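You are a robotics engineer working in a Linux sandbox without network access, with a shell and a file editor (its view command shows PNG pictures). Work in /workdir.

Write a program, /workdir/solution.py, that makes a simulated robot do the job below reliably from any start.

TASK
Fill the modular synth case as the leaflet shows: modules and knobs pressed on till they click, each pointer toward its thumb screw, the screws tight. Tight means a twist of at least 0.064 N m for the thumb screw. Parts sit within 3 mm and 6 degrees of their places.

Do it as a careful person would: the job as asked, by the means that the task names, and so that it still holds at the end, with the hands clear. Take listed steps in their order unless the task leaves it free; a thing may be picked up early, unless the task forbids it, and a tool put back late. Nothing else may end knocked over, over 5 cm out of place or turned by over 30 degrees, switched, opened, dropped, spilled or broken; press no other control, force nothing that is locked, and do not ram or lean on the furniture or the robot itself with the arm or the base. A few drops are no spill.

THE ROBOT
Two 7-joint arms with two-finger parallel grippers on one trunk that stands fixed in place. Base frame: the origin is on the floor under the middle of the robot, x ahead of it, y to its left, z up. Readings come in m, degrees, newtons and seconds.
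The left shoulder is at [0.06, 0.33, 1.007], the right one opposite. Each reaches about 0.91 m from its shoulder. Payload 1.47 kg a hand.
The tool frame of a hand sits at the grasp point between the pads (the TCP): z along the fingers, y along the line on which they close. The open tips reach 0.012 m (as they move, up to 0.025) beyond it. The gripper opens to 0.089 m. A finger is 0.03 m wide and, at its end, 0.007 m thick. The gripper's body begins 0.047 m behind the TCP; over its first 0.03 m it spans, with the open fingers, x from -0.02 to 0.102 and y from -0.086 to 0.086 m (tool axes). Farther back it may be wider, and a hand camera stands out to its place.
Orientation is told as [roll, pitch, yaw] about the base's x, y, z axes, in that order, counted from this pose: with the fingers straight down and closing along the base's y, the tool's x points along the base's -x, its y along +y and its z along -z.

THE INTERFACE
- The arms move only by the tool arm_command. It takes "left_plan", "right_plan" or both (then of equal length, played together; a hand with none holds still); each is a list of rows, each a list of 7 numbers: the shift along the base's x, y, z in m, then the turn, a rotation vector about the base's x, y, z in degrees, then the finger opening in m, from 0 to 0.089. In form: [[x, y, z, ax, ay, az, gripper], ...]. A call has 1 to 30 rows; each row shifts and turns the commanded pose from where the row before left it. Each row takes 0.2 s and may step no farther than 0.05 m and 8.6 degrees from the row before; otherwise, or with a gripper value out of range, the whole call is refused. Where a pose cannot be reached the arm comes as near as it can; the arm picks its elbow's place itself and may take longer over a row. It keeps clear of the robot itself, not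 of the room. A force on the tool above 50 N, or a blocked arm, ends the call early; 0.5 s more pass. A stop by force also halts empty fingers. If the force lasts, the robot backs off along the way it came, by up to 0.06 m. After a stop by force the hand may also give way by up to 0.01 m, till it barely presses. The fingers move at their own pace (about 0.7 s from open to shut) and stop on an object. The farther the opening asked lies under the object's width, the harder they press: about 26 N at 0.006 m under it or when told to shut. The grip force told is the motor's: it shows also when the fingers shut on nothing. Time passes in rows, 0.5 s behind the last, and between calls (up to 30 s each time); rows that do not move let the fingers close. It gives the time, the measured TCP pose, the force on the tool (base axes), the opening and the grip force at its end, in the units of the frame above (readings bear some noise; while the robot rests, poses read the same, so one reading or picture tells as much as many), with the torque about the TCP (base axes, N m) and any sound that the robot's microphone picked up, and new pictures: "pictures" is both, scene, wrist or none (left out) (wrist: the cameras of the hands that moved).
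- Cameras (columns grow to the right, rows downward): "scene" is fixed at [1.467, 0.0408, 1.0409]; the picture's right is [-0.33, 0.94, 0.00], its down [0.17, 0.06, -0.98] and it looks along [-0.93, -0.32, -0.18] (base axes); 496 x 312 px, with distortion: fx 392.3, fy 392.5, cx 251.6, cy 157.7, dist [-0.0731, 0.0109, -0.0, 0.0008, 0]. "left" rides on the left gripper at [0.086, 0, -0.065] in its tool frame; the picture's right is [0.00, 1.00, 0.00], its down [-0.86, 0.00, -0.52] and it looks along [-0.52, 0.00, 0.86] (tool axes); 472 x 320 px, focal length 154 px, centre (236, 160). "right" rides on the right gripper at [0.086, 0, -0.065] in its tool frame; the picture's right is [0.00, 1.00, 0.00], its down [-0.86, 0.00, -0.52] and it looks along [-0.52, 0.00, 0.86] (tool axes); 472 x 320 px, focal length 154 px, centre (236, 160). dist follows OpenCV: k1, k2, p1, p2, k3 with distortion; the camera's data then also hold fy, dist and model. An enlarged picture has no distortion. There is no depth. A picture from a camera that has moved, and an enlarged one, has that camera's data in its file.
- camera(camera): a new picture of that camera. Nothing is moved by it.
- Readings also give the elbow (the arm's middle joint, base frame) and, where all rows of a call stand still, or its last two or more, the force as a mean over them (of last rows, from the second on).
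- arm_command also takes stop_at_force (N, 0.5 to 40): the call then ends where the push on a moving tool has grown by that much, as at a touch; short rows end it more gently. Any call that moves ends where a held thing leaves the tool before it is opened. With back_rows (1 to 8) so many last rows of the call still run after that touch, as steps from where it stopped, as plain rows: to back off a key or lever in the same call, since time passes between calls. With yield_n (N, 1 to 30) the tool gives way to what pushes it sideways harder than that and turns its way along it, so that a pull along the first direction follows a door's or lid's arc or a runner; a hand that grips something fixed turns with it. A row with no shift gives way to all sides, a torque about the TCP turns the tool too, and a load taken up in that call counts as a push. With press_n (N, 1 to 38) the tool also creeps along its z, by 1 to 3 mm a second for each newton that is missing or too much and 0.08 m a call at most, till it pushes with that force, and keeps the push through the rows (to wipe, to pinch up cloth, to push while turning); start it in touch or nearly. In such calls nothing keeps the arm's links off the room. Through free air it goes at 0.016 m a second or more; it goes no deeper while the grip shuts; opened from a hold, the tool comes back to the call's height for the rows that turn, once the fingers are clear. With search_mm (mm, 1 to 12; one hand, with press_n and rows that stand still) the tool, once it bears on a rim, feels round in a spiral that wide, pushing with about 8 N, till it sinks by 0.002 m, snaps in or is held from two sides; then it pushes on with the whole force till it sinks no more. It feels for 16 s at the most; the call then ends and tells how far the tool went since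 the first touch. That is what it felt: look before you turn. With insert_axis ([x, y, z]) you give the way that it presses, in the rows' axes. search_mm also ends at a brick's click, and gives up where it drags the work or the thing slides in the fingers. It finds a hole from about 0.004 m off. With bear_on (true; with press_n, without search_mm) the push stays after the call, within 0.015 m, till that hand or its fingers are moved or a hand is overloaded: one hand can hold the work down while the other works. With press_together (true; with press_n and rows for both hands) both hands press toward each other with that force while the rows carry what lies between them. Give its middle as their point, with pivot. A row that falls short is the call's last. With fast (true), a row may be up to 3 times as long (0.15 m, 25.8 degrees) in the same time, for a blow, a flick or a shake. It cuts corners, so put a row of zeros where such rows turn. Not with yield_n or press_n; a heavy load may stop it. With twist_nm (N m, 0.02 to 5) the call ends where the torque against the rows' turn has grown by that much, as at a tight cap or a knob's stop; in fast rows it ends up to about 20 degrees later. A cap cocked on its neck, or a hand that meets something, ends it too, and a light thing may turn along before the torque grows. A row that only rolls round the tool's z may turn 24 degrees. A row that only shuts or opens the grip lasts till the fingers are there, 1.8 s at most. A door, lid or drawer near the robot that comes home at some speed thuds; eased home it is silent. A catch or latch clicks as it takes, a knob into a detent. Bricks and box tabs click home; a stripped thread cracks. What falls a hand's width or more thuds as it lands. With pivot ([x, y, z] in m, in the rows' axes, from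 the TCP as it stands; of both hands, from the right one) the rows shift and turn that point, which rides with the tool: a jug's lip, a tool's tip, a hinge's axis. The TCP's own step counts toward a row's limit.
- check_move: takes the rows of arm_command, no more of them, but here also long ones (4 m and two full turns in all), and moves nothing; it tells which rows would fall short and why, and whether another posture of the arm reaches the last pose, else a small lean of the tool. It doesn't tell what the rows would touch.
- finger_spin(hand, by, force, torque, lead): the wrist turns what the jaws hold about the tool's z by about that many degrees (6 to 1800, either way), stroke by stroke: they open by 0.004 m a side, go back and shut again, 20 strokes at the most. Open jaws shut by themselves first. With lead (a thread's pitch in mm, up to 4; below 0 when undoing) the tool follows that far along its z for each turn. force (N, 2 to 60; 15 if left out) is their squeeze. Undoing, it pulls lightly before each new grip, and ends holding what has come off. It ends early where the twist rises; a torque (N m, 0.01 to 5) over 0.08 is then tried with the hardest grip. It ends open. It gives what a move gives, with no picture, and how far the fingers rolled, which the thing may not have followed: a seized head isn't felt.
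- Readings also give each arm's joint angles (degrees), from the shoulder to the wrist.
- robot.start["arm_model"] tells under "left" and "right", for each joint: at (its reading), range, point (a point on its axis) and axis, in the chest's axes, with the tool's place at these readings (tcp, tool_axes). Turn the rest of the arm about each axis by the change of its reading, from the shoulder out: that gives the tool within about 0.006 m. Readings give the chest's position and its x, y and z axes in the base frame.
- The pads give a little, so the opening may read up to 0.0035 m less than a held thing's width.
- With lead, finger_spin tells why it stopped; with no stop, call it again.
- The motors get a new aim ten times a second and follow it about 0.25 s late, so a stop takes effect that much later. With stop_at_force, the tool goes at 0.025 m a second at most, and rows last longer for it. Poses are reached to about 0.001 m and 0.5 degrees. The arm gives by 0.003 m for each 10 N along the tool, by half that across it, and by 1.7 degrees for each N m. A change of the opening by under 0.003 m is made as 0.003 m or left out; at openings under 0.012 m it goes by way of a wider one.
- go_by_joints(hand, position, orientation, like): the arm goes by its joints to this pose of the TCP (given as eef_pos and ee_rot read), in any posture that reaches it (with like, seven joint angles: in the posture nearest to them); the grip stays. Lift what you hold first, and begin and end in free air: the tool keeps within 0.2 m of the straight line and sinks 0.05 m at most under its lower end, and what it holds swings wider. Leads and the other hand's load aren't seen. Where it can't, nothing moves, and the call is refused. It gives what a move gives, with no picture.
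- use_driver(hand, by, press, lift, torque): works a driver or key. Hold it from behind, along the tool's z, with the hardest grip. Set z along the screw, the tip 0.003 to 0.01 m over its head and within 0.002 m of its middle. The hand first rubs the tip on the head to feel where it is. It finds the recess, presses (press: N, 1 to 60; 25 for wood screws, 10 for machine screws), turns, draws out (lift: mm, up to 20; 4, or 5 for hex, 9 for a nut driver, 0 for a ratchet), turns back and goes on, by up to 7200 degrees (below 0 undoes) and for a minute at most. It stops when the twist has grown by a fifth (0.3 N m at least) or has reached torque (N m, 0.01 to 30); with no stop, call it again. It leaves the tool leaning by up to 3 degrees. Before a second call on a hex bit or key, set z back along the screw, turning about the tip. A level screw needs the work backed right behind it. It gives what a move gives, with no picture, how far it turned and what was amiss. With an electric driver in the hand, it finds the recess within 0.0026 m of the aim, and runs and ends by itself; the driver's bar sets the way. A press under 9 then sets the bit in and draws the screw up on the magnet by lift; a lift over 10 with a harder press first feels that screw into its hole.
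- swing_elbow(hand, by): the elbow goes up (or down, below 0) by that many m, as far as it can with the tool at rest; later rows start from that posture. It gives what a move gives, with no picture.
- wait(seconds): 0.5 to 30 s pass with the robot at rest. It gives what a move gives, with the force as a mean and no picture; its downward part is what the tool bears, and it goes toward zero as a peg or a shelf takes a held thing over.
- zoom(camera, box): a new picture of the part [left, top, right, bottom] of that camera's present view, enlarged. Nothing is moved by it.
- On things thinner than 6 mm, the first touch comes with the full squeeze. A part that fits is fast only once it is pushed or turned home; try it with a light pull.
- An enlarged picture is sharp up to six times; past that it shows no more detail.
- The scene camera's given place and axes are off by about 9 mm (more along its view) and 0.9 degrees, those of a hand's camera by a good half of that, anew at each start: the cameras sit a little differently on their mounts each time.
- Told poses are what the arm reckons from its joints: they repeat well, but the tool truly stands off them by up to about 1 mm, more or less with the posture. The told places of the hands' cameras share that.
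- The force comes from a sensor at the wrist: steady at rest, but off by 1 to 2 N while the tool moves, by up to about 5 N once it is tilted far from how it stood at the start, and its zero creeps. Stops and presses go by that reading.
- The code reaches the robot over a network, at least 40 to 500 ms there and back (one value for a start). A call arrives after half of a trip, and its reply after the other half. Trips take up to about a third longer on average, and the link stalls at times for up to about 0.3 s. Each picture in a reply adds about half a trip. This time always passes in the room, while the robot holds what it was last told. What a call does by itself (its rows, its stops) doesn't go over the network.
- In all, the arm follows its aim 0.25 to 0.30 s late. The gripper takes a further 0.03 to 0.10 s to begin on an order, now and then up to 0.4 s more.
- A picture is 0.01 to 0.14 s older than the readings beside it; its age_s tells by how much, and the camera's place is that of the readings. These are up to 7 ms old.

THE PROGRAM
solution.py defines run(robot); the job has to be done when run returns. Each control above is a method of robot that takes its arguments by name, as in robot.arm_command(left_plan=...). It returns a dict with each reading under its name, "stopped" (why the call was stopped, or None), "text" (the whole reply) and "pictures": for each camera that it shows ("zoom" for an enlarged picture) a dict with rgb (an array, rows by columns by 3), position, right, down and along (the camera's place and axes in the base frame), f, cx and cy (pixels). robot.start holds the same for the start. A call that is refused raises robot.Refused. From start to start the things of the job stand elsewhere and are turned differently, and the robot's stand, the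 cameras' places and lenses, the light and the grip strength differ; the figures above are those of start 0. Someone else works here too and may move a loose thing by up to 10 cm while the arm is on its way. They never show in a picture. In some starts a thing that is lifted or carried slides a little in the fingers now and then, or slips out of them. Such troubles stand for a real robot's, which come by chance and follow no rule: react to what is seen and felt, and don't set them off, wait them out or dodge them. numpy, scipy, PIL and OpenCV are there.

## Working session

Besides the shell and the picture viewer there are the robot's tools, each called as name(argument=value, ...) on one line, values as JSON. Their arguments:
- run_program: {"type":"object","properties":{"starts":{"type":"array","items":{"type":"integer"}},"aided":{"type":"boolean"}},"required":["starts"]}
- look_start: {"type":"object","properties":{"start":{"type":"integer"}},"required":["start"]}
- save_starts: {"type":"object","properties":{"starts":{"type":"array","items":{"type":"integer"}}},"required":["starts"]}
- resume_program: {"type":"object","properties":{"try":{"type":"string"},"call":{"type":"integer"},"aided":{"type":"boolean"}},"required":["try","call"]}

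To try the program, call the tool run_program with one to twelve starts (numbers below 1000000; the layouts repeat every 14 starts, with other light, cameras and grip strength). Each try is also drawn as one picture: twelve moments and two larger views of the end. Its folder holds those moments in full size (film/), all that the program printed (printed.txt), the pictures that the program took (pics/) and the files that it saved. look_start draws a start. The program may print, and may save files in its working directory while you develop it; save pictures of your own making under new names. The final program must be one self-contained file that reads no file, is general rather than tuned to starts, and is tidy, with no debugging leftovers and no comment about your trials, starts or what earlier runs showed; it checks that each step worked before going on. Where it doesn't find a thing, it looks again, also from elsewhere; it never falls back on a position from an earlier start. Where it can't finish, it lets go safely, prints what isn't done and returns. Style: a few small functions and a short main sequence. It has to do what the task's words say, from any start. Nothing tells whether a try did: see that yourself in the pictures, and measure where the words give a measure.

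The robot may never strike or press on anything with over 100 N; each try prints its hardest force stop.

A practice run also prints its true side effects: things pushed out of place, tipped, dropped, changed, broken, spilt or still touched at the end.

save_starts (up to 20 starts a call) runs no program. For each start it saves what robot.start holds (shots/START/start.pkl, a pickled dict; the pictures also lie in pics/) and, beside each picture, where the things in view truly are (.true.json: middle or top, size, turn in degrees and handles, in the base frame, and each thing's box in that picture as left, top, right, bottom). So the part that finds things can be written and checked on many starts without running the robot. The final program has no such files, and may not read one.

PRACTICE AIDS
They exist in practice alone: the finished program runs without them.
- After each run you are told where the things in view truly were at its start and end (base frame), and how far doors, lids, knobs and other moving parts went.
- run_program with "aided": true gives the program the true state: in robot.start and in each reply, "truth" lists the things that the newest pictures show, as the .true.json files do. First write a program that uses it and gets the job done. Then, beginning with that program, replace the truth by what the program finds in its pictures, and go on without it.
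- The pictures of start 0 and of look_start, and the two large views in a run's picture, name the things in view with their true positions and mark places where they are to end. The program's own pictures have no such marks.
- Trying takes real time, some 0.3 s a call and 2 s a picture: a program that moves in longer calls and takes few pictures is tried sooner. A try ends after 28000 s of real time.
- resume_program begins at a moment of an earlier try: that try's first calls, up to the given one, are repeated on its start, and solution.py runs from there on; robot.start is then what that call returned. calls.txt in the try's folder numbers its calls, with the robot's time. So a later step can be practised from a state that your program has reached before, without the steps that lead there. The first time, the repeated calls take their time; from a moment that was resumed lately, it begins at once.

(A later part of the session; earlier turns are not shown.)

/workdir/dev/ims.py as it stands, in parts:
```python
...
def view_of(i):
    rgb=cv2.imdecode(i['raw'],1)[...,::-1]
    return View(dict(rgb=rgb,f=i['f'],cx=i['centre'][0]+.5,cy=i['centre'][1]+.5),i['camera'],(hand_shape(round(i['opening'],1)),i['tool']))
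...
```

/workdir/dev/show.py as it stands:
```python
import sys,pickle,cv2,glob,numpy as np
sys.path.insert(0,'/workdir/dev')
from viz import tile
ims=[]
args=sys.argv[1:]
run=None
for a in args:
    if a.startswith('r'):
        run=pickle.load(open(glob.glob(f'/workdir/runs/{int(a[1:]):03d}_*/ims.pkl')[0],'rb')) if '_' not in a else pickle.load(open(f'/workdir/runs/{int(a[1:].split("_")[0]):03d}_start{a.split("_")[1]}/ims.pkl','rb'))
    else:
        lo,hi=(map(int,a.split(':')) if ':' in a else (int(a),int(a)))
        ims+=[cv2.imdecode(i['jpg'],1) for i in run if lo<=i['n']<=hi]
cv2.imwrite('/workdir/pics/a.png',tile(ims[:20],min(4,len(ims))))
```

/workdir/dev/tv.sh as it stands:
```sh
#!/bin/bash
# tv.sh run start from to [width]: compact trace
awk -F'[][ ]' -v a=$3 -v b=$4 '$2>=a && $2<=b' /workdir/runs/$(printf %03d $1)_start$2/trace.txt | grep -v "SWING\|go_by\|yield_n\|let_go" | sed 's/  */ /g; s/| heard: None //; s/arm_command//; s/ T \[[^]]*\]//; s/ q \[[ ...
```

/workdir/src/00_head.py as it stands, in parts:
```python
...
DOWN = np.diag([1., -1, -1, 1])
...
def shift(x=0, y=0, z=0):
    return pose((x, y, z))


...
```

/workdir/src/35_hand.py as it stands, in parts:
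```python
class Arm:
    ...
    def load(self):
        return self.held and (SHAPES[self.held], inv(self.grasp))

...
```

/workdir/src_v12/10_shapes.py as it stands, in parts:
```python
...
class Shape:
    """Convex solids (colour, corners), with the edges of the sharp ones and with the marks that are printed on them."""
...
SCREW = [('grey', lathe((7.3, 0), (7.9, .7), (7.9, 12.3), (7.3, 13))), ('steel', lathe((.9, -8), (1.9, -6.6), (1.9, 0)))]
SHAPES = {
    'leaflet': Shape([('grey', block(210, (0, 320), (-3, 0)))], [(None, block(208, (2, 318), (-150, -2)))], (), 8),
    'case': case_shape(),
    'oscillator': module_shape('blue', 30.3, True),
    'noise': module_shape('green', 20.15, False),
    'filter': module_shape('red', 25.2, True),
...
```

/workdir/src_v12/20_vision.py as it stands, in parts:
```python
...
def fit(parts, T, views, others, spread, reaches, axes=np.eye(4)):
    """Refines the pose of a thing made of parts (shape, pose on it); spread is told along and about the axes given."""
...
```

run_program(starts=[812,808,826,827,828,829,830,831,832,833,834,835], aided=false)

```text
start 812: the program ran to its end; ended at 1484 s after 633 calls; force stops 0; side effects: none; picture: runs/052_start812/film.png
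truly, at the start (base frame, m): modular synth case middle [0.758, -0.198, 0.752], turned -63.0 degrees; oscillator module middle [0.587, -0.245, 0.756], turned -178.0 degrees; noise module middle [0.921, -0.282, 0.756], turned 174.0 degrees; filter module middle [0.479, -0.23, 0.756], turned -155.0 degrees; thumb screw middle [0.628, -0.421, 0.738], turned -29.0 degrees; thumb screw middle [0.679, -0.392, 0.738], turned 66.0 degrees; thumb screw middle [0.578, -0.42, 0.738], turned 106.0 degrees; blue knob middle [0.499, -0.454, 0.738], turned 6.0 degrees; red knob middle [0.422, -0.411, 0.738], turned -91.0 degrees; screw block middle [0.525, -0.372, 0.738], turned 180.0 degrees; modular synth leaflet middle [0.693, -0.582, 0.863], turned -180.0 degrees
truly, at the end (base frame, m): modular synth case middle [0.681, -0.187, 0.752], turned -64.0 degrees; oscillator module middle [0.661, -0.146, 0.764], turned -63.0 degrees; noise module middle [0.683, -0.192, 0.764], turned -63.0 degrees; filter module middle [0.703, -0.233, 0.764], turned -63.0 degrees; thumb screw middle [0.711, -0.122, 0.773], turned 134.0 degrees; thumb screw middle [0.753, -0.208, 0.773], turned 106.0 degrees; thumb screw middle [0.733, -0.167, 0.773], turned 117.0 degrees; blue knob middle [0.677, -0.138, 0.781], turned -63.0 degrees; red knob middle [0.719, -0.225, 0.781], turned -64.0 degrees; screw block middle [0.523, -0.372, 0.738], turned 179.0 degrees
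{'oscillator': [-0.3, -0.3, 0.3], 'noise': [-0.2, 0.2, 0.4], 'filter': [-0.0, -0.2, 0.7], 'screw 1': [1.1, 0.2, 0.1], 'screw 2': [1.0, -0.1, 0.3], 'screw 3': [1.0, -0.3, 0.8], 'blue knob': [-0.0, 1.8, 1.5], 'red knob': [0.9, 0.3, -0.1]}
troubles: None clock 1484.4 calls 633
MB 215

start 808: the program ran to its end; ended at 1518 s after 715 calls; force stops 0; side effects: none; picture: runs/052_start808/film.png
truly, at the start (base frame, m): modular synth case middle [0.748, -0.183, 0.752], turned -74.0 degrees; oscillator module middle [0.575, -0.165, 0.756], turned -164.0 degrees; noise module middle [0.911, -0.333, 0.756], turned -170.0 degrees; filter module middle [0.48, -0.261, 0.756], turned 175.0 degrees; thumb screw middle [0.784, -0.342, 0.738], turned -92.0 degrees; thumb screw middle [0.486, -0.443, 0.738], turned 58.0 degrees; thumb screw middle [0.416, -0.295, 0.738], turned 70.0 degrees; blue knob middle [0.436, -0.161, 0.738], turned -79.0 degrees; red knob middle [0.682, -0.382, 0.738], turned 86.0 degrees; screw block middle [0.525, -0.372, 0.738], turned 180.0 degrees; modular synth leaflet middle [0.69, -0.584, 0.863], turned 180.0 degrees
truly, at the end (base frame, m): modular synth case middle [0.684, -0.175, 0.752], turned -75.0 degrees; oscillator module middle [0.673, -0.131, 0.764], turned -75.0 degrees; noise module middle [0.686, -0.18, 0.764], turned -75.0 degrees; filter module middle [0.697, -0.224, 0.764], turned -74.0 degrees; thumb screw middle [0.727, -0.116, 0.773], turned 91.0 degrees; thumb screw middle [0.74, -0.165, 0.773], turned 100.0 degrees; thumb screw middle [0.752, -0.21, 0.773], turned 91.0 degrees; blue knob middle [0.69, -0.126, 0.781], turned -76.0 degrees; red knob middle [0.715, -0.219, 0.781], turned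 -74.0 degrees; screw block middle [0.525, -0.372, 0.738], turned 180.0 degrees
{'oscillator': [-0.4, 0.2, -0.1], 'noise': [0.0, 0.4, 0.4], 'filter': [-0.2, 0.1, -0.4], 'screw 1': [0.8, 0.4, 0.3], 'screw 2': [1.4, -0.7, -0.3], 'screw 3': [1.4, 0.4, 0.6], 'blue knob': [0.7, 0.1, -0.2], 'red knob': [-0.7, -0.2, 1.3]}
troubles: None clock 1517.9 calls 715
MB 551

start 826: the program ran to its end; ended at 1810 s after 732 calls; force stops 0; side effects: none; picture: runs/052_start826/film.png
truly, at the start (base frame, m): modular synth case middle [0.759, -0.198, 0.752], turned -63.0 degrees; oscillator module middle [0.588, -0.245, 0.756], turned -178.0 degrees; noise module middle [0.921, -0.282, 0.756], turned 174.0 degrees; filter module middle [0.479, -0.23, 0.756], turned -155.0 degrees; thumb screw middle [0.628, -0.421, 0.738], turned -29.0 degrees; thumb screw middle [0.679, -0.392, 0.738], turned 66.0 degrees; thumb screw middle [0.579, -0.42, 0.738], turned 106.0 degrees; blue knob middle [0.499, -0.453, 0.738], turned 6.0 degrees; red knob middle [0.422, -0.411, 0.738], turned -91.0 degrees; screw block middle [0.525, -0.372, 0.738], turned 180.0 degrees
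truly, at the end (base frame, m): modular synth case middle [0.678, -0.184, 0.752], turned -63.0 degrees; oscillator module middle [0.657, -0.144, 0.764], turned -63.0 degrees; noise module middle [0.68, -0.189, 0.764], turned -63.0 degrees; filter module middle [0.701, -0.23, 0.764], turned -63.0 degrees; thumb screw middle [0.707, -0.118, 0.773], turned -103.0 degrees; thumb screw middle [0.751, -0.205, 0.773], turned 111.0 degrees; thumb screw middle [0.73, -0.164, 0.773], turned 92.0 degrees; blue knob middle [0.673, -0.135, 0.781], turned -64.0 degrees; red knob middle [0.717, -0.222, 0.781], turned -64.0 degrees; screw block middle [0.525, -0.372, 0.738], turned 180.0 degrees
{'oscillator': [0.3, 0.1, -0.2], 'noise': [-0.0, 0.2, 0.2], 'filter': [-0.1, -0.0, 0.5], 'screw 1': [1.1, 0.7, 0.7], 'screw 2': [0.7, 0.1, 0.1], 'screw 3': [0.9, 0.7, -0.5], 'blue knob': [1.0, -0.5, -0.2], 'red knob': [0.8, 0.7, -0.1]}
troubles: ['[374] the screw 1 is no longer where it was'] clock 1809.8 calls 732
MB 538

start 827: the program ran to its end; ended at 1954 s after 840 calls; force stops 0; side effects: none; picture: runs/052_start827/film.png
truly, at the start (base frame, m): modular synth case middle [0.744, -0.173, 0.752], turned -169.0 degrees; oscillator module middle [0.559, -0.116, 0.756], turned -179.0 degrees; noise module middle [0.93, -0.301, 0.756], turned -180.0 degrees; filter module middle [0.486, -0.121, 0.756], turned -180.0 degrees; thumb screw middle [0.475, -0.331, 0.738], turned 64.0 degrees; thumb screw middle [0.589, -0.328, 0.738], turned -140.0 degrees; thumb screw middle [0.528, -0.02, 0.738], turned -18.0 degrees; blue knob middle [0.772, -0.345, 0.738], turned -62.0 degrees; red knob middle [0.708, -0.346, 0.738], turned 49.0 degrees; modular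 synth leaflet middle [0.69, -0.484, 0.863], turned 180.0 degrees; screw block middle [0.525, -0.272, 0.738], turned 180.0 degrees
truly, at the end (base frame, m): modular synth case middle [0.705, -0.169, 0.752], turned -176.0 degrees; oscillator module middle [0.75, -0.166, 0.764], turned -176.0 degrees; noise module middle [0.7, -0.17, 0.764], turned -176.0 degrees; filter module middle [0.654, -0.173, 0.764], turned -176.0 degrees; thumb screw middle [0.659, -0.229, 0.773], turned -144.0 degrees; thumb screw middle [0.755, -0.221, 0.773], turned 110.0 degrees; thumb screw middle [0.704, -0.225, 0.773], turned 106.0 degrees; blue knob middle [0.752, -0.184, 0.781], turned -175.0 degrees; red knob middle [0.656, -0.191, 0.781], turned -176.0 degrees; screw block middle [0.525, -0.272, 0.738], turned 180.0 degrees; modular synth leaflet middle [0.69, -0.484, 0.863], turned -180.0 degrees
{'oscillator': [-0.1, -0.2, 0.2], 'noise': [0.6, 0.6, -0.3], 'filter': [0.8, -0.1, -0.2], 'screw 1': [0.9, -0.6, 0.4], 'screw 2': [1.2, -0.7, -0.8], 'screw 3': [1.4, -0.4, 0.4], 'blue knob': [0.2, -0.5, 1.2], 'red knob': [-0.1, 1.1, 0.1]}
troubles: ['[187] the screw 3 is no longer where it was', '[234] the screw 3 is no longer where it was', '[256] the screw 3 is no longer where it was', '[297] the screw 3 is no longer where it was', '[320] the screw 3 is no longer where it was', '[404] the hand met something on its way to the screw 3'] clock 1953.7 calls 840
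MB 560

start 828: the program ran to its end; ended at 1508 s after 658 calls; force stops 0; side effects: none; picture: runs/052_start828/film.png
truly, at the start (base frame, m): modular synth case middle [0.776, -0.121, 0.752], turned -180.0 degrees; oscillator module middle [0.617, 0.033, 0.756], turned -167.0 degrees; noise module middle [0.74, -0.263, 0.75], turned 90.0 degrees; filter module middle [0.502, 0.093, 0.756], turned -146.0 degrees; thumb screw middle [0.502, -0.28, 0.738], turned 21.0 degrees; thumb screw middle [0.606, -0.133, 0.738], turned -29.0 degrees; thumb screw middle [0.44, -0.231, 0.738], turned 97.0 degrees; blue knob middle [0.608, -0.268, 0.738], turned 128.0 degrees; red knob middle [0.57, -0.082, 0.738], turned 95.0 degrees; screw block middle [0.525, -0.222, 0.738], turned 180.0 degrees; modular synth leaflet middle [0.708, -0.43, 0.863], turned 179.0 degrees
truly, at the end (base frame, m): modular synth case middle [0.722, -0.127, 0.752], turned 169.0 degrees; oscillator module middle [0.767, -0.136, 0.764], turned 168.0 degrees; noise module middle [0.717, -0.126, 0.764], turned 168.0 degrees; filter module middle [0.673, -0.117, 0.764], turned 169.0 degrees; thumb screw middle [0.756, -0.191, 0.773], turned 123.0 degrees; thumb screw middle [0.706, -0.181, 0.773], turned 123.0 degrees; thumb screw middle [0.661, -0.172, 0.773], turned 92.0 degrees; blue knob middle [0.763, -0.154, 0.781], turned 171.0 degrees; red knob middle [0.669, -0.135, 0.781], turned 169.0 degrees; screw block middle [0.525, -0.222, 0.738], turned 180.0 degrees; modular synth leaflet middle [0.708, -0.43, 0.863], turned 179.0 degrees
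{'oscillator': [-0.0, 0.0, 0.3], 'noise': [0.9, -0.4, 0.1], 'filter': [0.3, 0.0, 0.0], 'screw 1': [0.7, -0.8, 0.0], 'screw 2': [1.0, -0.1, 0.0], 'screw 3': [0.8, -0.3, -0.1], 'blue knob': [0.8, 0.1, 1.6], 'red knob': [0.6, 1.0, -0.6]}
troubles: ['[556] the blue knob did not click'] clock 1507.9 calls 658
MB 537

start 829: the program ran to its end; ended at 1576 s after 696 calls; force stops 0; side effects: none; picture: runs/052_start829/film.png
truly, at the start (base frame, m): modular synth case middle [0.741, -0.107, 0.752], turned 2.0 degrees; oscillator module middle [0.569, -0.068, 0.756], turned -177.0 degrees; noise module middle [0.71, -0.235, 0.75], turned 87.0 degrees; filter module middle [0.489, -0.065, 0.756], turned -176.0 degrees; thumb screw middle [0.832, -0.312, 0.738], turned -153.0 degrees; thumb screw middle [0.56, -0.341, 0.738], turned -165.0 degrees; thumb screw middle [0.471, -0.328, 0.738], turned -176.0 degrees; blue knob middle [0.441, -0.37, 0.738], turned 97.0 degrees; red knob middle [0.722, -0.298, 0.738], turned 63.0 degrees; screw block middle [0.525, -0.272, 0.738], turned 180.0 degrees; modular synth leaflet middle [0.69, -0.484, 0.863], turned 180.0 degrees
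truly, at the end (base frame, m): modular synth case middle [0.664, -0.123, 0.752], turned 0.0 degrees; oscillator module middle [0.619, -0.124, 0.764], turned 1.0 degrees; noise module middle [0.669, -0.123, 0.764], turned 1.0 degrees; filter module middle [0.715, -0.123, 0.764], turned 0.0 degrees; thumb screw middle [0.669, -0.067, 0.773], turned 142.0 degrees; thumb screw middle [0.618, -0.068, 0.773], turned 136.0 degrees; thumb screw middle [0.715, -0.067, 0.773], turned 66.0 degrees; blue knob middle [0.619, -0.106, 0.781], turned 1.0 degrees; red knob middle [0.715, -0.105, 0.781], turned 0.0 degrees; screw block middle [0.525, -0.272, 0.738], turned 180.0 degrees; modular synth leaflet middle [0.69, -0.484, 0.863], turned 180.0 degrees
{'oscillator': [0.4, 0.2, 0.2], 'noise': [0.6, -0.1, -0.1], 'filter': [0.3, -0.1, -0.6], 'screw 1': [1.0, 0.6, 0.3], 'screw 2': [1.5, -0.1, 0.3], 'screw 3': [0.2, 0.7, 0.3], 'blue knob': [0.2, -0.4, 0.2], 'red knob': [0.5, -0.6, -0.4]}
troubles: None clock 1575.5 calls 696
MB 604

start 830: the program ran to its end; ended at 3653 s after 1469 calls; force stops 0; side effects: none; picture: runs/052_start830/film.png
truly, at the start (base frame, m): modular synth case middle [0.701, -0.111, 0.752], turned -88.0 degrees; oscillator module middle [0.571, -0.017, 0.756], turned -7.0 degrees; noise module middle [0.87, -0.128, 0.75], turned -143.0 degrees; filter module middle [0.455, -0.067, 0.756], turned -179.0 degrees; thumb screw middle [0.416, -0.309, 0.738], turned 3.0 degrees; thumb screw middle [0.444, -0.227, 0.738], turned 63.0 degrees; thumb screw middle [0.594, -0.159, 0.738], turned -13.0 degrees; blue knob middle [0.555, -0.234, 0.738], turned -62.0 degrees; red knob middle [0.601, -0.246, 0.738], turned -94.0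 degrees; screw block middle [0.525, -0.172, 0.738], turned 180.0 degrees; modular synth leaflet middle [0.69, -0.384, 0.863], turned 180.0 degrees
truly, at the end (base frame, m): modular synth case middle [0.657, -0.097, 0.752], turned -78.0 degrees; oscillator module middle [0.648, -0.053, 0.764], turned -78.0 degrees; noise module middle [0.658, -0.102, 0.764], turned -78.0 degrees; filter module middle [0.668, -0.147, 0.764], turned -79.0 degrees; thumb screw middle [0.562, -0.169, 0.756], turned -18.0 degrees; thumb screw middle [0.713, -0.091, 0.773], turned 66.0 degrees; thumb screw middle [0.703, -0.041, 0.773], turned 73.0 degrees; blue knob middle [0.555, -0.234, 0.738], turned -62.0 degrees; red knob middle [0.601, -0.246, 0.738], turned -94.0 degrees; screw block middle [0.533, -0.172, 0.738], turned -180.0 degrees; modular synth leaflet middle [0.69, -0.384, 0.863], turned 180.0 degrees
Stopped, as the screw 3 did not find its thread. Not done: screw 3, blue knob, red knob
{'oscillator': [-0.4, -0.2, 0.1], 'noise': [-0.3, -0.0, 0.6], 'filter': [-0.4, -0.3, 0.3], 'screw 1': [1.0, -0.4, 0.5], 'screw 2': [1.2, -0.3, -0.7]}
troubles: ['[246] a move was stopped in row 5 : the held thing left the tool', '[331] a move was stopped in row 5 : the held thing left the tool', '[706] the screw 3 did not find its thread', '[764] the screw 3 did not find its thread', '[815] the screw 3 did not find its thread', '[874] the screw 3 did not find its thread', '[937] the screw 3 did not find its thread', '[1009] the screw 3 did not find its thread', '[1074] the screw 3 did not find its thread', '[1142] the screw 3 did not find its thread', '[1198] the screw 3 did not find its thread', '[1218] the place for the screw 3 is out of reach', '[1267] the screw 3 did not find its thread',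 '[1320] the screw 3 did not find its thread', '[1378] the screw 3 did not find its thread', '[1444] the screw 3 did not find its thread'] clock 3652.9 calls 1469
MB 595

start 831: the program ran to its end; ended at 1448 s after 630 calls; force stops 0; side effects: none; picture: runs/052_start831/film.png
truly, at the start (base frame, m): modular synth case middle [0.702, -0.209, 0.752], turned -97.0 degrees; oscillator module middle [0.558, -0.258, 0.756], turned 178.0 degrees; noise module middle [0.906, -0.16, 0.75], turned 165.0 degrees; filter module middle [0.457, -0.199, 0.756], turned -157.0 degrees; thumb screw middle [0.438, -0.4, 0.738], turned 27.0 degrees; thumb screw middle [0.47, -0.304, 0.738], turned -146.0 degrees; thumb screw middle [0.729, -0.389, 0.738], turned 85.0 degrees; blue knob middle [0.49, -0.42, 0.738], turned 94.0 degrees; red knob middle [0.573, -0.455, 0.738], turned 151.0 degrees; screw block middle [0.525, -0.372, 0.738], turned 180.0 degrees; modular synth leaflet middle [0.69, -0.584, 0.863], turned 180.0 degrees
truly, at the end (base frame, m): modular synth case middle [0.685, -0.21, 0.752], turned -98.0 degrees; oscillator module middle [0.692, -0.165, 0.764], turned -97.0 degrees; noise module middle [0.685, -0.215, 0.764], turned -98.0 degrees; filter module middle [0.679, -0.26, 0.764], turned -97.0 degrees; thumb screw middle [0.734, -0.268, 0.773], turned 99.0 degrees; thumb screw middle [0.74, -0.223, 0.773], turned 122.0 degrees; thumb screw middle [0.747, -0.172, 0.773], turned 115.0 degrees; blue knob middle [0.709, -0.167, 0.781], turned -97.0 degrees; red knob middle [0.697, -0.263, 0.781], turned -96.0 degrees; screw block middle [0.525, -0.374, 0.738], turned -180.0 degrees
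{'oscillator': [0.0, 0.8, 0.1], 'noise': [-0.1, 0.4, 0.0], 'filter': [0.0, 0.7, 0.3], 'screw 1': [1.1, -0.4, 0.8], 'screw 2': [1.2, 0.0, -0.8], 'screw 3': [1.0, -1.0, 0.7], 'blue knob': [0.6, 1.0, 1.1], 'red knob': [0.2, 0.4, 0.8]}
troubles: None clock 1447.6 calls 630
MB 215

start 832: the program ran to its end; ended at 1465 s after 648 calls; force stops 0; side effects: none; picture: runs/052_start832/film.png
truly, at the start (base frame, m): modular synth case middle [0.748, -0.2, 0.752], turned -168.0 degrees; oscillator module middle [0.553, -0.169, 0.756], turned 177.0 degrees; noise module middle [0.929, -0.27, 0.756], turned 180.0 degrees; filter module middle [0.491, 0.006, 0.756], turned 157.0 degrees; thumb screw middle [0.532, -0.349, 0.738], turned -129.0 degrees; thumb screw middle [0.578, -0.329, 0.738], turned 161.0 degrees; thumb screw middle [0.718, -0.078, 0.738], turned -29.0 degrees; blue knob middle [0.703, -0.348, 0.738], turned -123.0 degrees; red knob middle [0.419, -0.259, 0.738], turned 69.0 degrees; screw block middle [0.525, -0.272, 0.738], turned 180.0 degrees; modular synth leaflet middle [0.69, -0.484, 0.863], turned 180.0 degrees
truly, at the end (base frame, m): modular synth case middle [0.695, -0.161, 0.752], turned -169.0 degrees; oscillator module middle [0.74, -0.152, 0.764], turned -169.0 degrees; noise module middle [0.69, -0.162, 0.764], turned -169.0 degrees; filter module middle [0.645, -0.171, 0.764], turned -169.0 degrees; thumb screw middle [0.701, -0.217, 0.773], turned 125.0 degrees; thumb screw middle [0.751, -0.207, 0.773], turned 106.0 degrees; thumb screw middle [0.656, -0.226, 0.773], turned 93.0 degrees; blue knob middle [0.744, -0.17, 0.781], turned -168.0 degrees; red knob middle [0.649, -0.189, 0.781], turned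 -168.0 degrees; screw block middle [0.525, -0.272, 0.738], turned 180.0 degrees; modular synth leaflet middle [0.69, -0.484, 0.863], turned 180.0 degrees
{'oscillator': [-0.0, -0.0, 0.4], 'noise': [-0.2, -0.2, -0.6], 'filter': [1.0, -0.0, -0.2], 'screw 1': [0.1, -0.6, 0.7], 'screw 2': [0.1, -0.8, -0.1], 'screw 3': [1.0, -0.8, 0.2], 'blue knob': [0.8, -0.4, 0.6], 'red knob': [1.1, 0.7, -0.0]}
troubles: None clock 1465.1 calls 648
MB 568

start 833: the program ran to its end; ended at 1567 s after 610 calls; force stops 0; side effects: none; picture: runs/052_start833/film.png
truly, at the start (base frame, m): modular synth case middle [0.77, -0.239, 0.752], turned -92.0 degrees; oscillator module middle [0.568, -0.139, 0.756], turned 3.0 degrees; noise module middle [0.906, -0.2, 0.75], turned -7.0 degrees; filter module middle [0.471, -0.165, 0.756], turned 165.0 degrees; thumb screw middle [0.478, -0.323, 0.738], turned 15.0 degrees; thumb screw middle [0.632, -0.186, 0.738], turned 101.0 degrees; thumb screw middle [0.69, -0.072, 0.738], turned 136.0 degrees; blue knob middle [0.521, -0.347, 0.738], turned 7.0 degrees; red knob middle [0.665, -0.142, 0.738], turned -16.0 degrees; screw block middle [0.525, -0.272, 0.738], turned 180.0 degrees; modular synth leaflet middle [0.69, -0.484, 0.863], turned 180.0 degrees
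truly, at the end (base frame, m): modular synth case middle [0.689, -0.228, 0.752], turned -92.0 degrees; oscillator module middle [0.691, -0.183, 0.764], turned -93.0 degrees; noise module middle [0.689, -0.233, 0.764], turned -92.0 degrees; filter module middle [0.687, -0.279, 0.764], turned -92.0 degrees; thumb screw middle [0.747, -0.185, 0.773], turned 92.0 degrees; thumb screw middle [0.745, -0.235, 0.773], turned 91.0 degrees; thumb screw middle [0.743, -0.281, 0.773], turned 94.0 degrees; blue knob middle [0.709, -0.183, 0.781], turned -93.0 degrees; red knob middle [0.705, -0.279, 0.781], turned -92.0 degrees; screw block middle [0.525, -0.272, 0.738], turned 180.0 degrees; modular synth leaflet middle [0.69, -0.484, 0.863], turned 180.0 degrees
{'oscillator': [0.0, -0.5, 0.0], 'noise': [-0.3, 0.4, 0.0], 'filter': [-0.4, 0.7, 0.4], 'screw 1': [1.0, -0.3, 0.2], 'screw 2': [1.4, -0.7, 0.4], 'screw 3': [0.7, -0.6, 0.5], 'blue knob': [0.4, -0.4, -0.5], 'red knob': [1.3, -0.3, -0.4]}
troubles: None clock 1566.4 calls 610
MB 215

start 834: the program ran to its end; ended at 1874 s after 876 calls; force stops 0; side effects: none; picture: runs/052_start834/film.png
truly, at the start (base frame, m): modular synth case middle [0.726, -0.079, 0.752], turned 77.0 degrees; oscillator module middle [0.583, -0.073, 0.756], turned 177.0 degrees; noise module middle [0.87, -0.295, 0.75], turned 112.0 degrees; filter module middle [0.458, -0.156, 0.756], turned 170.0 degrees; thumb screw middle [0.556, 0.037, 0.738], turned 178.0 degrees; thumb screw middle [0.632, -0.282, 0.738], turned -8.0 degrees; thumb screw middle [0.761, -0.348, 0.738], turned -48.0 degrees; blue knob middle [0.726, -0.268, 0.738], turned 171.0 degrees; red knob middle [0.626, -0.339, 0.738], turned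 124.0 degrees; screw block middle [0.525, -0.272, 0.738], turned 180.0 degrees; modular synth leaflet middle [0.7, -0.484, 0.863], turned 180.0 degrees
truly, at the end (base frame, m): modular synth case middle [0.726, -0.08, 0.752], turned 78.0 degrees; oscillator module middle [0.716, -0.125, 0.764], turned 78.0 degrees; noise module middle [0.727, -0.075, 0.765], turned 78.0 degrees; filter module middle [0.737, -0.03, 0.764], turned 78.0 degrees; thumb screw middle [0.682, -0.018, 0.773], turned 142.0 degrees; thumb screw middle [0.661, -0.112, 0.773], turned 119.0 degrees; thumb screw middle [0.672, -0.063, 0.773], turned 66.0 degrees; blue knob middle [0.698, -0.121, 0.781], turned 79.0 degrees; red knob middle [0.719, -0.027, 0.781], turned 78.0 degrees; screw block middle [0.525, -0.276, 0.738], turned -177.0 degrees; modular synth leaflet middle [0.7, -0.484, 0.863], turned 180.0 degrees
{'oscillator': [0.1, 0.0, 0.4], 'noise': [0.2, -0.2, -0.3], 'filter': [0.1, -0.4, 0.7], 'screw 1': [0.5, 1.2, -1.2], 'screw 2': [0.8, 1.0, 0.4], 'screw 3': [0.4, 1.6, 0.4], 'blue knob': [0.2, 0.0, 0.9], 'red knob': [0.8, -0.0, -0.7]}
troubles: ['[128] a move was stopped in row 5 : the held thing left the tool', '[315] a move was stopped in row 9 : the held thing left the tool', '[344] a move was stopped in row 4 : the held thing left the tool', '[445] the screw 2 was taken anew too often'] clock 1873.6 calls 876
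MB 616

start 835: the program ran to its end; ended at 1715 s after 667 calls; force stops 0; side effects: none; picture: runs/052_start835/film.png
truly, at the start (base frame, m): modular synth case middle [0.738, -0.287, 0.752], turned 180.0 degrees; oscillator module middle [0.566, -0.255, 0.756], turned -180.0 degrees; noise module middle [0.919, -0.25, 0.75], turned 6.0 degrees; filter module middle [0.493, -0.234, 0.756], turned -179.0 degrees; thumb screw middle [0.731, -0.411, 0.738], turned 6.0 degrees; thumb screw middle [0.664, -0.411, 0.738], turned -109.0 degrees; thumb screw middle [0.536, -0.44, 0.738], turned -113.0 degrees; blue knob middle [0.614, -0.442, 0.738], turned 61.0 degrees; red knob middle [0.698, -0.061, 0.738], turned -40.0 degrees; screw block middle [0.525, -0.372, 0.738], turned 180.0 degrees
truly, at the end (base frame, m): modular synth case middle [0.717, -0.277, 0.752], turned -180.0 degrees; oscillator module middle [0.763, -0.277, 0.764], turned -179.0 degrees; noise module middle [0.712, -0.277, 0.764], turned -180.0 degrees; filter module middle [0.666, -0.278, 0.764], turned 180.0 degrees; thumb screw middle [0.763, -0.333, 0.773], turned 93.0 degrees; thumb screw middle [0.667, -0.334, 0.773], turned 115.0 degrees; thumb screw middle [0.713, -0.333, 0.773], turned 72.0 degrees; blue knob middle [0.763, -0.295, 0.781], turned -179.0 degrees; red knob middle [0.666, -0.296, 0.781], turned -179.0 degrees; screw block middle [0.525, -0.372, 0.738], turned -180.0 degrees
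{'oscillator': [-0.1, -0.1, 0.3], 'noise': [0.1, -0.2, 0.2], 'filter': [0.7, 0.1, -0.2], 'screw 1': [1.5, 0.2, 0.0], 'screw 2': [1.2, -0.8, -0.3], 'screw 3': [0.6, -0.5, -0.4], 'blue knob': [0.6, 0.7, -0.3], 'red knob': [0.7, -0.1, 0.8]}
troubles: None clock 1715.3 calls 667
MB 603
```

```bash
cd /workdir; dev/tv.sh 52 830 236 480 140 | grep -v SWING | grep -v "locate\|block 1.00\|block 0.9" | head -60; echo ...; dev/tv.sh 52 830 660 730 150 | grep -v SWING | grep -v "locate"
```

```text
[236] fit 117 filter 0.46 [462.8 -38.2 752.8] d [ 5.5 29.1 -3.8 170.9 5.5 0.4]
[236] fit 118 filter 0.82 [462.6 4.8 756.6] d [ 5.2 72.1 0.1 1. -2.4 0.2]
[236] plan filter w12 c0.75 t3@24 > t0@-41 case [ 684. -162.5 798.3] True 50.3s
[241] fit 119 filter 0.66 [462.8 5.1 756.6] d [ 0.2 0.3 -0. -0. 0. -0.2]
[246] *  {} | stop:  5 : the held thing left the tool F [-0.1, 0.3, 0.1] p [0.5187, -0.0008, 0.8161] w 0.0
[246] !! TROUBLE a move was  5 (right hand): the held thing left the tool; the commanded pose is now the measured one
[246] recover
[250] plug_in filter
[253] fit 120 case 0.97 [ 701.6 -110.9 751.9] d [-0.1 -0.1 -0.2 0. 0. -0.1]
[256] fit 121 filter 1.00 [496. -6.4 755.6] d [-30.4 12.8 -0.2 -0.8 2. -6.9]
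[256] plan filter w12 c0.75 t0@-4 > t0@-48 case [ 683.8 -162.6 798.1] True 1.1s
[261] fit 122 filter 0.85 [496. -7.1 755.5] d [-0. -0.7 -0. 0. -0. 0.1]
[273] fit 123 filter held 0.91 [ 703.7 -162. 830. ] d [ 0.2 -0.5 -0.4 0.2 0.2 -0.1]
[275] fit 124 case 0.98 [ 701.7 -111.3 752. ] d [ 0.1 -0.4 0.1 0. -0. 0.1]
[276] fit 125 filter held 0.90 [ 703.9 -161.7 812.3] d [-0. 0. 0. -0. 0. 0.1]
[278] *  {'stop_at_force': 3} | stop:  10 : touch F [1.8, 0.6, -4.9] p [0.6837, -0.1629, 0.8051] w 0.0119
[279] *  {'stop_at_force': 25} | stop:  8 : touch | heard: snap F [-1.1, -0.3, 0.3] p [0.6836, -0.1628, 0.7982] w 0.0119
[282] sits_well filter
[292] fit 126 case 0.97 [ 701.6 -110.6 752.1] d [-0.1 0.7 0.1 0. 0. -0.1]
[294] fit 127 filter 0.99 [ 703.5 -161.7 764. ] d [-0.4 -0.3 -0. 0. -0. 0.3]
[294] stand screw 3
[307] fit 129 screw 3 0.97 [ 416.1 -308.4 737.7] d [-0.3 0. -0.1 0. 0. -0. ]
[307] plan screw 3 w16 c1.00 t0@3 > t0@0 table [526.6 -57.6 758. ] False 143.5s
[322] fit 130 screw 3 0.95 [ 415.7 -308.8 737.7] d [-0.4 -0.5 0.1 0. -0. -0.2]
[323] *  {'stop_at_force': 3} | stop:  15 : touch F [-0.2, 0.4, 0.2] p [0.4123, -0.3084, 0.7555] w 0.0255
[331] *  {} | stop:  5 : the held thing left the tool F [-0.3, 0.3, -0.2] p [0.5262, -0.0573, 0.7828] w 0.0
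[331] !! TROUBLE a move was  5 (right hand): the held thing left the tool; the commanded pose is now the measured one
[331] recover
[335] stand screw 3
[347] fit 132 screw 3 0.24 [528.5 -60.8 737.3] d [-0.3 0.1 -0. -0. -0. 0.2]
[352] fit 133 screw 3 0.19 [528.8 -61.1 737.3] d [ 0. -0.3 0. -0. -0. 0.5]
[360] fit 134 screw 3 0.83 [ 555.5 -109.2 740.7] d [ 0.3 0.6 0.4 -0. 0. -51.3]
[360] plan screw 3 w16 c0.75 t0@-164 > t65@-60 table [524.3 -53.6 754. ] False 105.6s
[365] fit 135 screw 3 0.93 [ 555.4 -109.4 740.7] d [-0.1 -0.2 -0. -0. -0. 0.6]
[366] *  {'stop_at_force': 3} | stop:  14 : touch F [-0.6, 0.9, 0.3] p [0.5557, -0.1171, 0.7558] w 0.0249
[373] fit 136 screw 3 held 0.95 [529. -62.6 765.4] d [ 0.9 -1.5 -0.9 -0.2 0.1 0.4]
[377] set_down
[378] *  {'stop_at_force': 3} | stop:  10 : touch F [-0.4, -0.8, 1.3] p [0.5234, -0.0522, 0.7557] w 0.0159
[387] fit 137 screw 3 0.72 [527.6 -63.7 737.8] d [ -1.2 -2.6 -4. 18.6 -34.3 175.2]
[387] plan screw 3 w16 c0.35 t10@-60 > t75@-75 block [ 557. -155.4 770.5] True 1.7s
[399] fit 138 screw 3 0.89 [529.7 -63.5 738. ] d [ 2.2 0.2 0.2 -0. -0. 0.6]
[400] *  {'stop_at_force': 3} | stop:  14 : touch F [-0.1, 0.1, 0.3] p [0.5198, -0.0458, 0.7578] w 0.0249
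[415] fit 139 screw 3 held 0.96 [ 561.7 -172.8 780.1] d [ 0.1 -0.2 -0.4 -0.1 -0.2 0.6]
[419] fit 141 screw 3 held 0.96 [ 561.6 -172.8 773.3] d [-0. 0. -0. -0. 0.1 -0.4]
[434] fit 142 screw 3 0.90 [ 562. -172.3 748.3] d [ 0.1 0.1 0.1 0. -0. -0.1]
[434] stand screw 2
[439] fit 144 screw 2 0.95 [ 444.6 -227.7 737.9] d [ 0. 0.3 0. 0. -0. -0.1]
[439] plan screw 2 w16 c0.35 t10@-117 > t75@-90 block [ 525.3 -154.8 770.4] True 6.0s
[444] fit 145 screw 2 0.97 [ 445. -227.8 738. ] d [ 0.4 -0.1 0.1 -0. 0. 0.2]
[445] *  {'stop_at_force': 3} | stop:  14 : touch F [-0.4, 0.4, 0.3] p [0.4538, -0.2113, 0.7579] w 0.0249
[459] fit 146 screw 2 held 0.93 [ 525. -172.2 781.2] d [ 0. -0.1 0.6 0.2 0. 0.4]
[463] fit 148 screw 2 held 0.94 [ 525.2 -173.4 773.2] d [ 0. 0. 0.1 -0. -0.1 0.2]
[467] *  {'stop_at_force': 3} | stop:  7 : touch F [-0.3, -0.8, 1.0] p [0.5263, -0.1544, 0.7699] w 0.0159
[480] fit 149 screw 2 0.86 [ 525.8 -172.7 748.2] d [-0.1 -0.4 0. 0. 0. -0. ]
[480] stand screw 1
...
[662] fit 177 screw 2 0.74 [713.7 -91.1 772.1] d [ 1.2 -0.3 0.1 0. 0. -0.7]
[662] fasten screw 3
[662] bring_case
[666] fit 178 case 0.98 [657.9 -97.5 752. ] d [-0.2 0.1 0.2 -0. -0. 0. ]
[670] fit 179 screw 3 0.96 [ 561.9 -172.9 748.4] d [-0.2 -0.7 0.1 0. -0. -0. ]
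[670] plan screw 3 w16 c0.67 t0@12 > t0@41 filter [ 722.6 -135.9 797.5] True 1.3s
[675] fit 180 screw 3 0.98 [ 561.9 -172.9 748.4] d [-0.1 -0.1 0. 0. -0. -0.2]
[683] fit 181 screw 3 held 0.90 [ 722.7 -136. 806.3] d [ 0.1 -0. 0.4 -0.2 -0. -0.7]
[686] fit 182 filter 0.91 [ 667.8 -148.3 763.9] d [-0. -0.7 -0. -0. -0. 1.3]
[687] fit 183 screw 3 held 0.91 [ 722.9 -136.3 796. ] d [-0. -0. -0.1 -0.1 -0.1 0.7]
[695] *  {'press_n': 8, 'search_mm': 3, 'insert_axis': [0, 0, -1]} | stop: F [-0.7, 3.6, 6.5] p [0.7242, -0.1379, 0.7967] w 0.0159 {'the right tool we
[696] *  {} | stop: F [1.1, -0.9, 5.9] p [0.7254, -0.1423, 0.7965] w 0.0159
[702] *  {'press_n': 8, 'search_mm': 3, 'insert_axis': [0, 0, -1]} | stop: F [1.5, -3.7, 8.6] p [0.7215, -0.1383, 0.7959] w 0.0159 {'the right tool we
[703] *  {} | stop: F [-0.2, -4.3, 9.1] p [0.7208, -0.1383, 0.7962] w 0.0159
[706] !! TROUBLE the screw 3 did not find its thread
[706] recover
[713] *  {'stop_at_force': 3} | stop:  28 : touch F [-0.9, -0.2, 0.1] p [0.5628, -0.1728, 0.7717] w 0.0159
[716] fasten screw 3
[716] bring_case
[722] fit 184 case 0.98 [658. -97.1 751.9] d [ 0.1 0.4 -0.1 0. 0. 0.1]
[726] fit 185 screw 3 0.79 [ 562.9 -172.5 746.8] d [ 0.1 0.2 0.1 0. -0. -0.3]
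[726] plan screw 3 w16 c0.67 t0@109 > t0@36 filter [ 722.5 -134.9 797.4] True 1.3s
```

```bash
cd /workdir; python dev/show.py r52_830 134:139 141:142 179:181 183
```

```text
(no output)
```

View /workdir/pics/a.png

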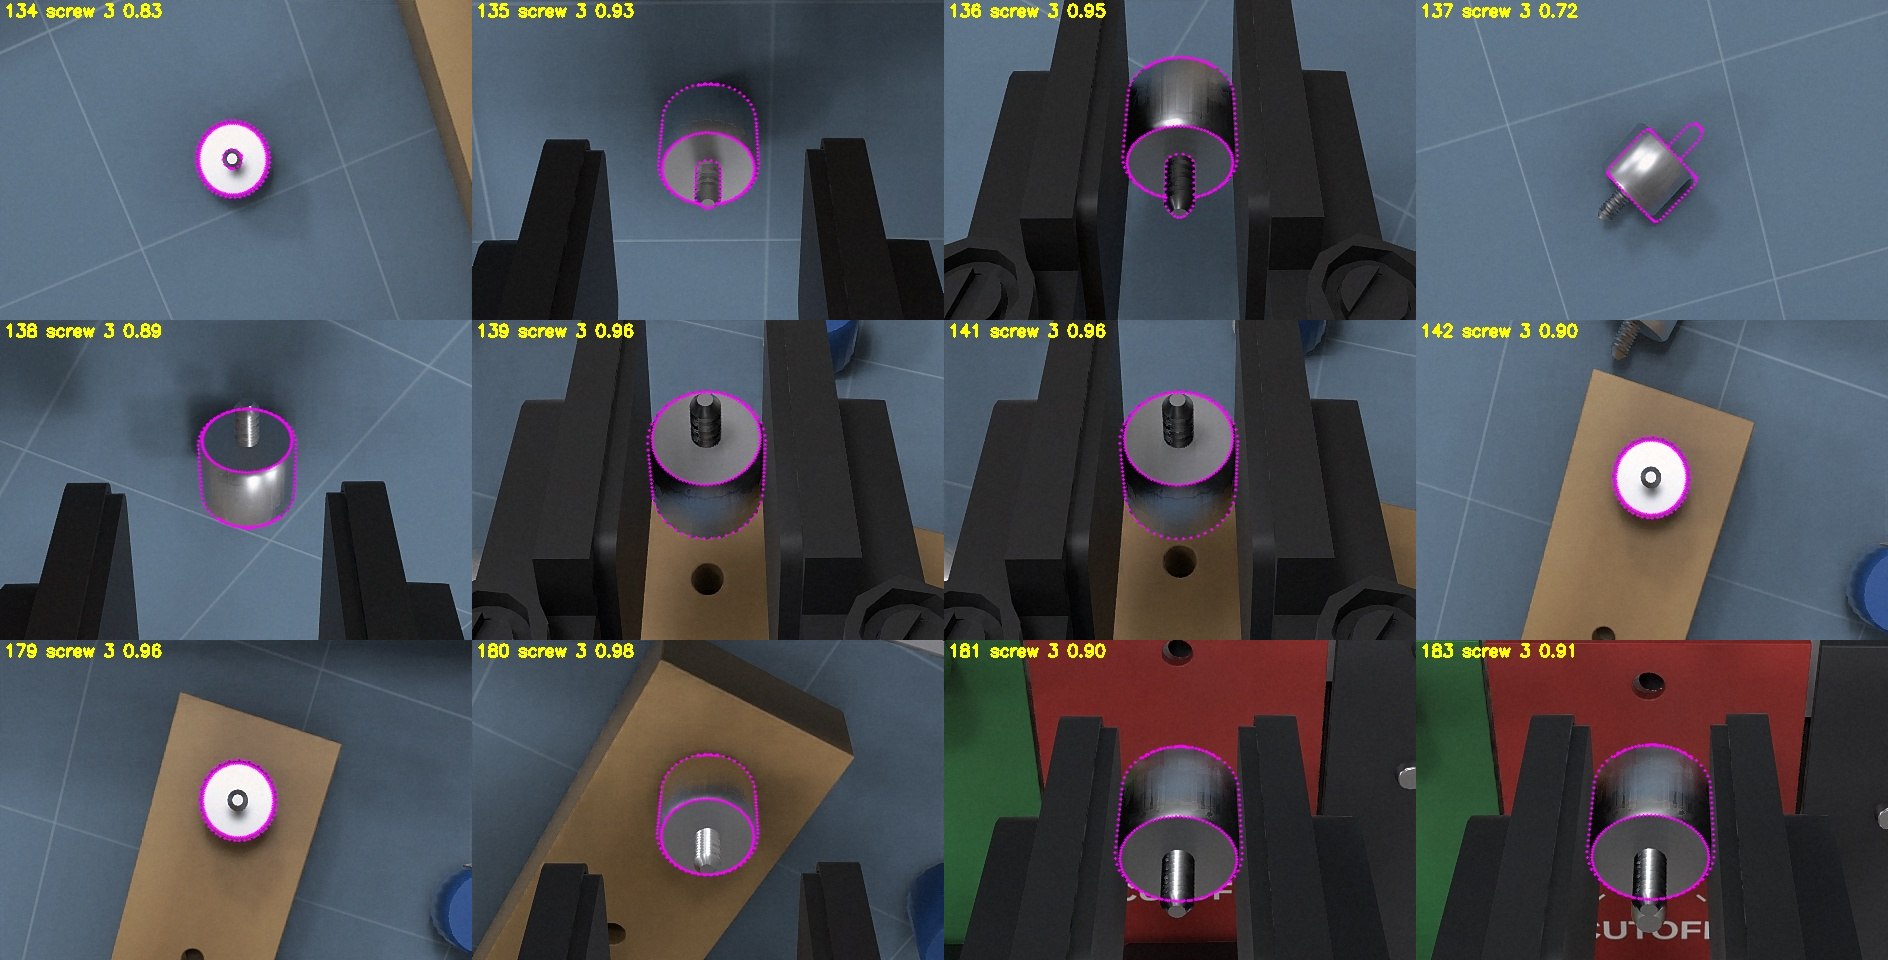

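```bash
cd /workdir/dev; cat > t64.py <<'E'
from t2 import *
import re
SHANK=Shape(SCREW[1:],(),(),.5);OTHER=shift(z=13)@DOWN
def shank(view,T): return float(fit([(SHANK,np.eye(4))],T,[view],[(SHAPES['screw 1'],T)],(.3,.3,.3,.1,.1,.1),(1,.6))[1])
out=[]
for f in sorted(glob.glob('/workdir/runs/0[45]*/ims.pkl')):
    run,s=map(int,re.findall(r'runs/(\d+)_start(\d+)',f)[0])
    if run not in (42,44,45,46,48,49,50,52): continue
    for i in pickle.load(open(f,'rb')):
        if 'screw' in i['name'] and i['held']!=i['name'] and i['share']>.55 and i['opening']!=None:
            v=view_of(i);T=i['T'];d=norm(T[:3,3]-v.camera[:3,3])
            out.append((run,s,i['n'],round(float(i['share']),2),round(T[2,2],1),round(d),round(shank(v,T),2),round(shank(v,T@OTHER),2)))
pickle.dump(out,open('/tmp/shank.pkl','wb'))
A=np.array(out);print(len(A))
for tag,m in (('upright',A[:,4]>.8),('lying',abs(A[:,4])<.3),('head',A[:,4]<-.8),('tilt',(A[:,4]>.3)&(A[:,4]<.8))):
  for far in (1,0):
    B=A[m&((A[:,5]>145)==far)];print(tag,'far'*far,len(B),'own',np.histogram(B[:,6],np.arange(0,1.11,.1))[0],'twin',np.histogram(B[:,7],np.arange(0,1.11,.1))[0])
for o in out:
    if o[7]>o[6]+.15 and o[7]>.4: print(*o)
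E
time OMP_NUM_THREADS=1 python t64.py | cut -c1-150 | head -90
```

```text
2311
upright far 844 own [844   0   0   0   0   0   0   0   0   0   0] twin [ 64 207 203 167 128  36   3   0  10  20   6]
upright  20 own [20  0  0  0  0  0  0  0  0  0  0] twin [0 0 2 8 3 7 0 0 0 0 0]
lying far 1312 own [127   2   7  16  21  34  51 103 365 407 179] twin [  4 163 525 374 186  51   5   1   1   2   0]
lying  45 own [ 2  0  0  0  0  0  1  6 16  6 14] twin [ 1  3 14 13  9  4  0  0  1  0  0]
head far 70 own [ 0  1  6  2  4  0  2  0  3 21 31] twin [70  0  0  0  0  0  0  0  0  0  0]
head  16 own [0 0 2 1 1 0 0 1 4 7 0] twin [15  0  0  0  0  0  0  0  0  0  1]
tilt far 3 own [2 0 0 0 0 0 0 0 0 0 1] twin [0 1 1 1 0 0 0 0 0 0 0]
tilt  1 own [1 0 0 0 0 0 0 0 0 0 0] twin [0 1 0 0 0 0 0 0 0 0 0]
42 504 131 0.96 -0.0 157 0.0 0.42
42 504 146 0.97 0.0 156 0.0 0.46
42 504 155 0.94 1.0 153 0.0 0.55
42 504 163 0.95 1.0 153 0.0 0.56
42 504 171 0.94 1.0 153 0.0 0.53
42 509 148 0.94 1.0 158 0.0 0.41
42 509 155 1.0 1.0 191 0.0 0.41
42 509 156 0.95 1.0 157 0.0 0.45
42 510 164 0.95 1.0 153 0.0 0.44
42 511 120 0.92 -0.0 162 0.0 0.42
42 511 126 0.93 -0.0 161 0.0 0.52
42 511 132 0.94 0.0 161 0.0 0.45
42 511 144 0.92 1.0 157 0.0 0.58
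42 511 151 0.76 1.0 190 0.0 0.63
42 511 152 0.93 1.0 158 0.0 0.47
42 511 159 0.78 1.0 191 0.0 0.44
42 511 160 0.93 1.0 157 0.0 0.57
42 512 164 0.94 1.0 160 0.0 0.43
42 512 172 0.92 1.0 159 0.0 0.41
42 512 177 0.72 1.0 192 0.0 0.41
42 516 147 0.98 1.0 157 0.0 0.41
42 516 155 0.99 1.0 157 0.0 0.48
42 516 162 0.9 1.0 190 0.0 0.41
42 516 168 0.79 1.0 191 0.0 0.41
44 601 135 0.96 -0.0 158 0.0 0.45
44 601 152 0.97 -0.0 159 0.0 0.5
44 601 177 0.98 -0.0 158 0.0 0.47
44 601 187 0.97 1.0 155 0.0 0.5
44 601 195 0.96 1.0 155 0.0 0.44
44 601 202 1.0 1.0 188 0.0 0.5
44 601 203 0.95 1.0 155 0.0 0.48
44 602 155 0.93 1.0 159 0.0 0.41
44 602 192 0.61 0.0 192 0.2 0.55
44 603 156 0.96 1.0 157 0.0 0.41
44 604 165 0.97 1.0 155 0.0 0.43
44 604 173 0.96 1.0 154 0.0 0.45
44 604 181 0.95 1.0 154 0.0 0.49
44 604 197 0.97 1.0 154 0.0 0.44
44 605 153 0.96 0.0 151 0.0 0.48
44 605 169 0.97 1.0 147 0.0 0.47
44 605 177 0.97 1.0 147 0.0 0.57
44 605 179 0.6 -0.0 175 0.36 0.63
44 607 227 0.93 1.0 149 0.0 0.47
45 615 145 0.56 -0.0 192 0.29 0.5
45 615 161 0.94 1.0 157 0.0 0.47
45 615 169 0.93 1.0 156 0.0 0.48
45 615 184 0.91 1.0 190 0.0 0.48
45 615 185 0.98 1.0 156 0.0 0.43
45 615 193 0.96 1.0 157 0.0 0.42
45 617 156 0.96 1.0 152 0.0 0.47
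45 617 164 0.95 1.0 152 0.0 0.5
45 617 172 0.96 1.0 152 0.0 0.44
45 618 184 0.97 1.0 151 0.0 0.41
45 619 140 0.55 -0.0 183 0.2 0.48
45 619 169 0.95 1.0 151 0.0 0.5
45 619 176 0.92 1.0 185 0.0 0.41
45 619 177 0.95 1.0 151 0.0 0.57
45 619 184 0.95 1.0 185 0.0 0.56
45 619 185 0.96 1.0 151 0.0 0.51
45 620 146 0.71 1.0 192 0.0 1.0
45 620 149 0.91 1.0 192 0.0 1.0
45 620 152 0.89 1.0 192 0.0 1.0
45 620 164 0.91 -0.0 193 0.16 0.59
45 620 165 0.82 0.0 148 0.45 0.9
45 620 175 0.83 1.0 192 0.0 1.0
45 621 126 0.95 -0.0 166 0.0 0.41
45 621 128 0.59 -0.0 196 0.3 0.51
45 621 134 0.95 -0.0 166 0.0 0.42
45 621 149 0.91 -0.0 166 0.0 0.42
45 621 156 1.0 1.0 194 0.0 0.42
45 621 157 0.93 1.0 162 0.0 0.41
45 621 162 0.82 1.0 168 0.0 0.43
45 621 177 0.98 1.0 194 0.0 0.53
45 621 178 0.99 1.0 162 0.0 0.41
45 621 186 0.96 1.0 193 0.0 0.42
45 621 187 0.95 1.0 162 0.0 0.43
45 621 198 0.93 1.0 162 0.0 0.45
45 621 206 0.92 1.0 162 0.0 0.48
45 624 147 0.55 1.0 156 0.0 0.43
45 624 150 0.92 -0.0 159 0.0 0.46
45 624 174 0.96 1.0 156 0.0 0.54
real	0m23.675s
user	0m21.788s
sys	0m0.620s
```

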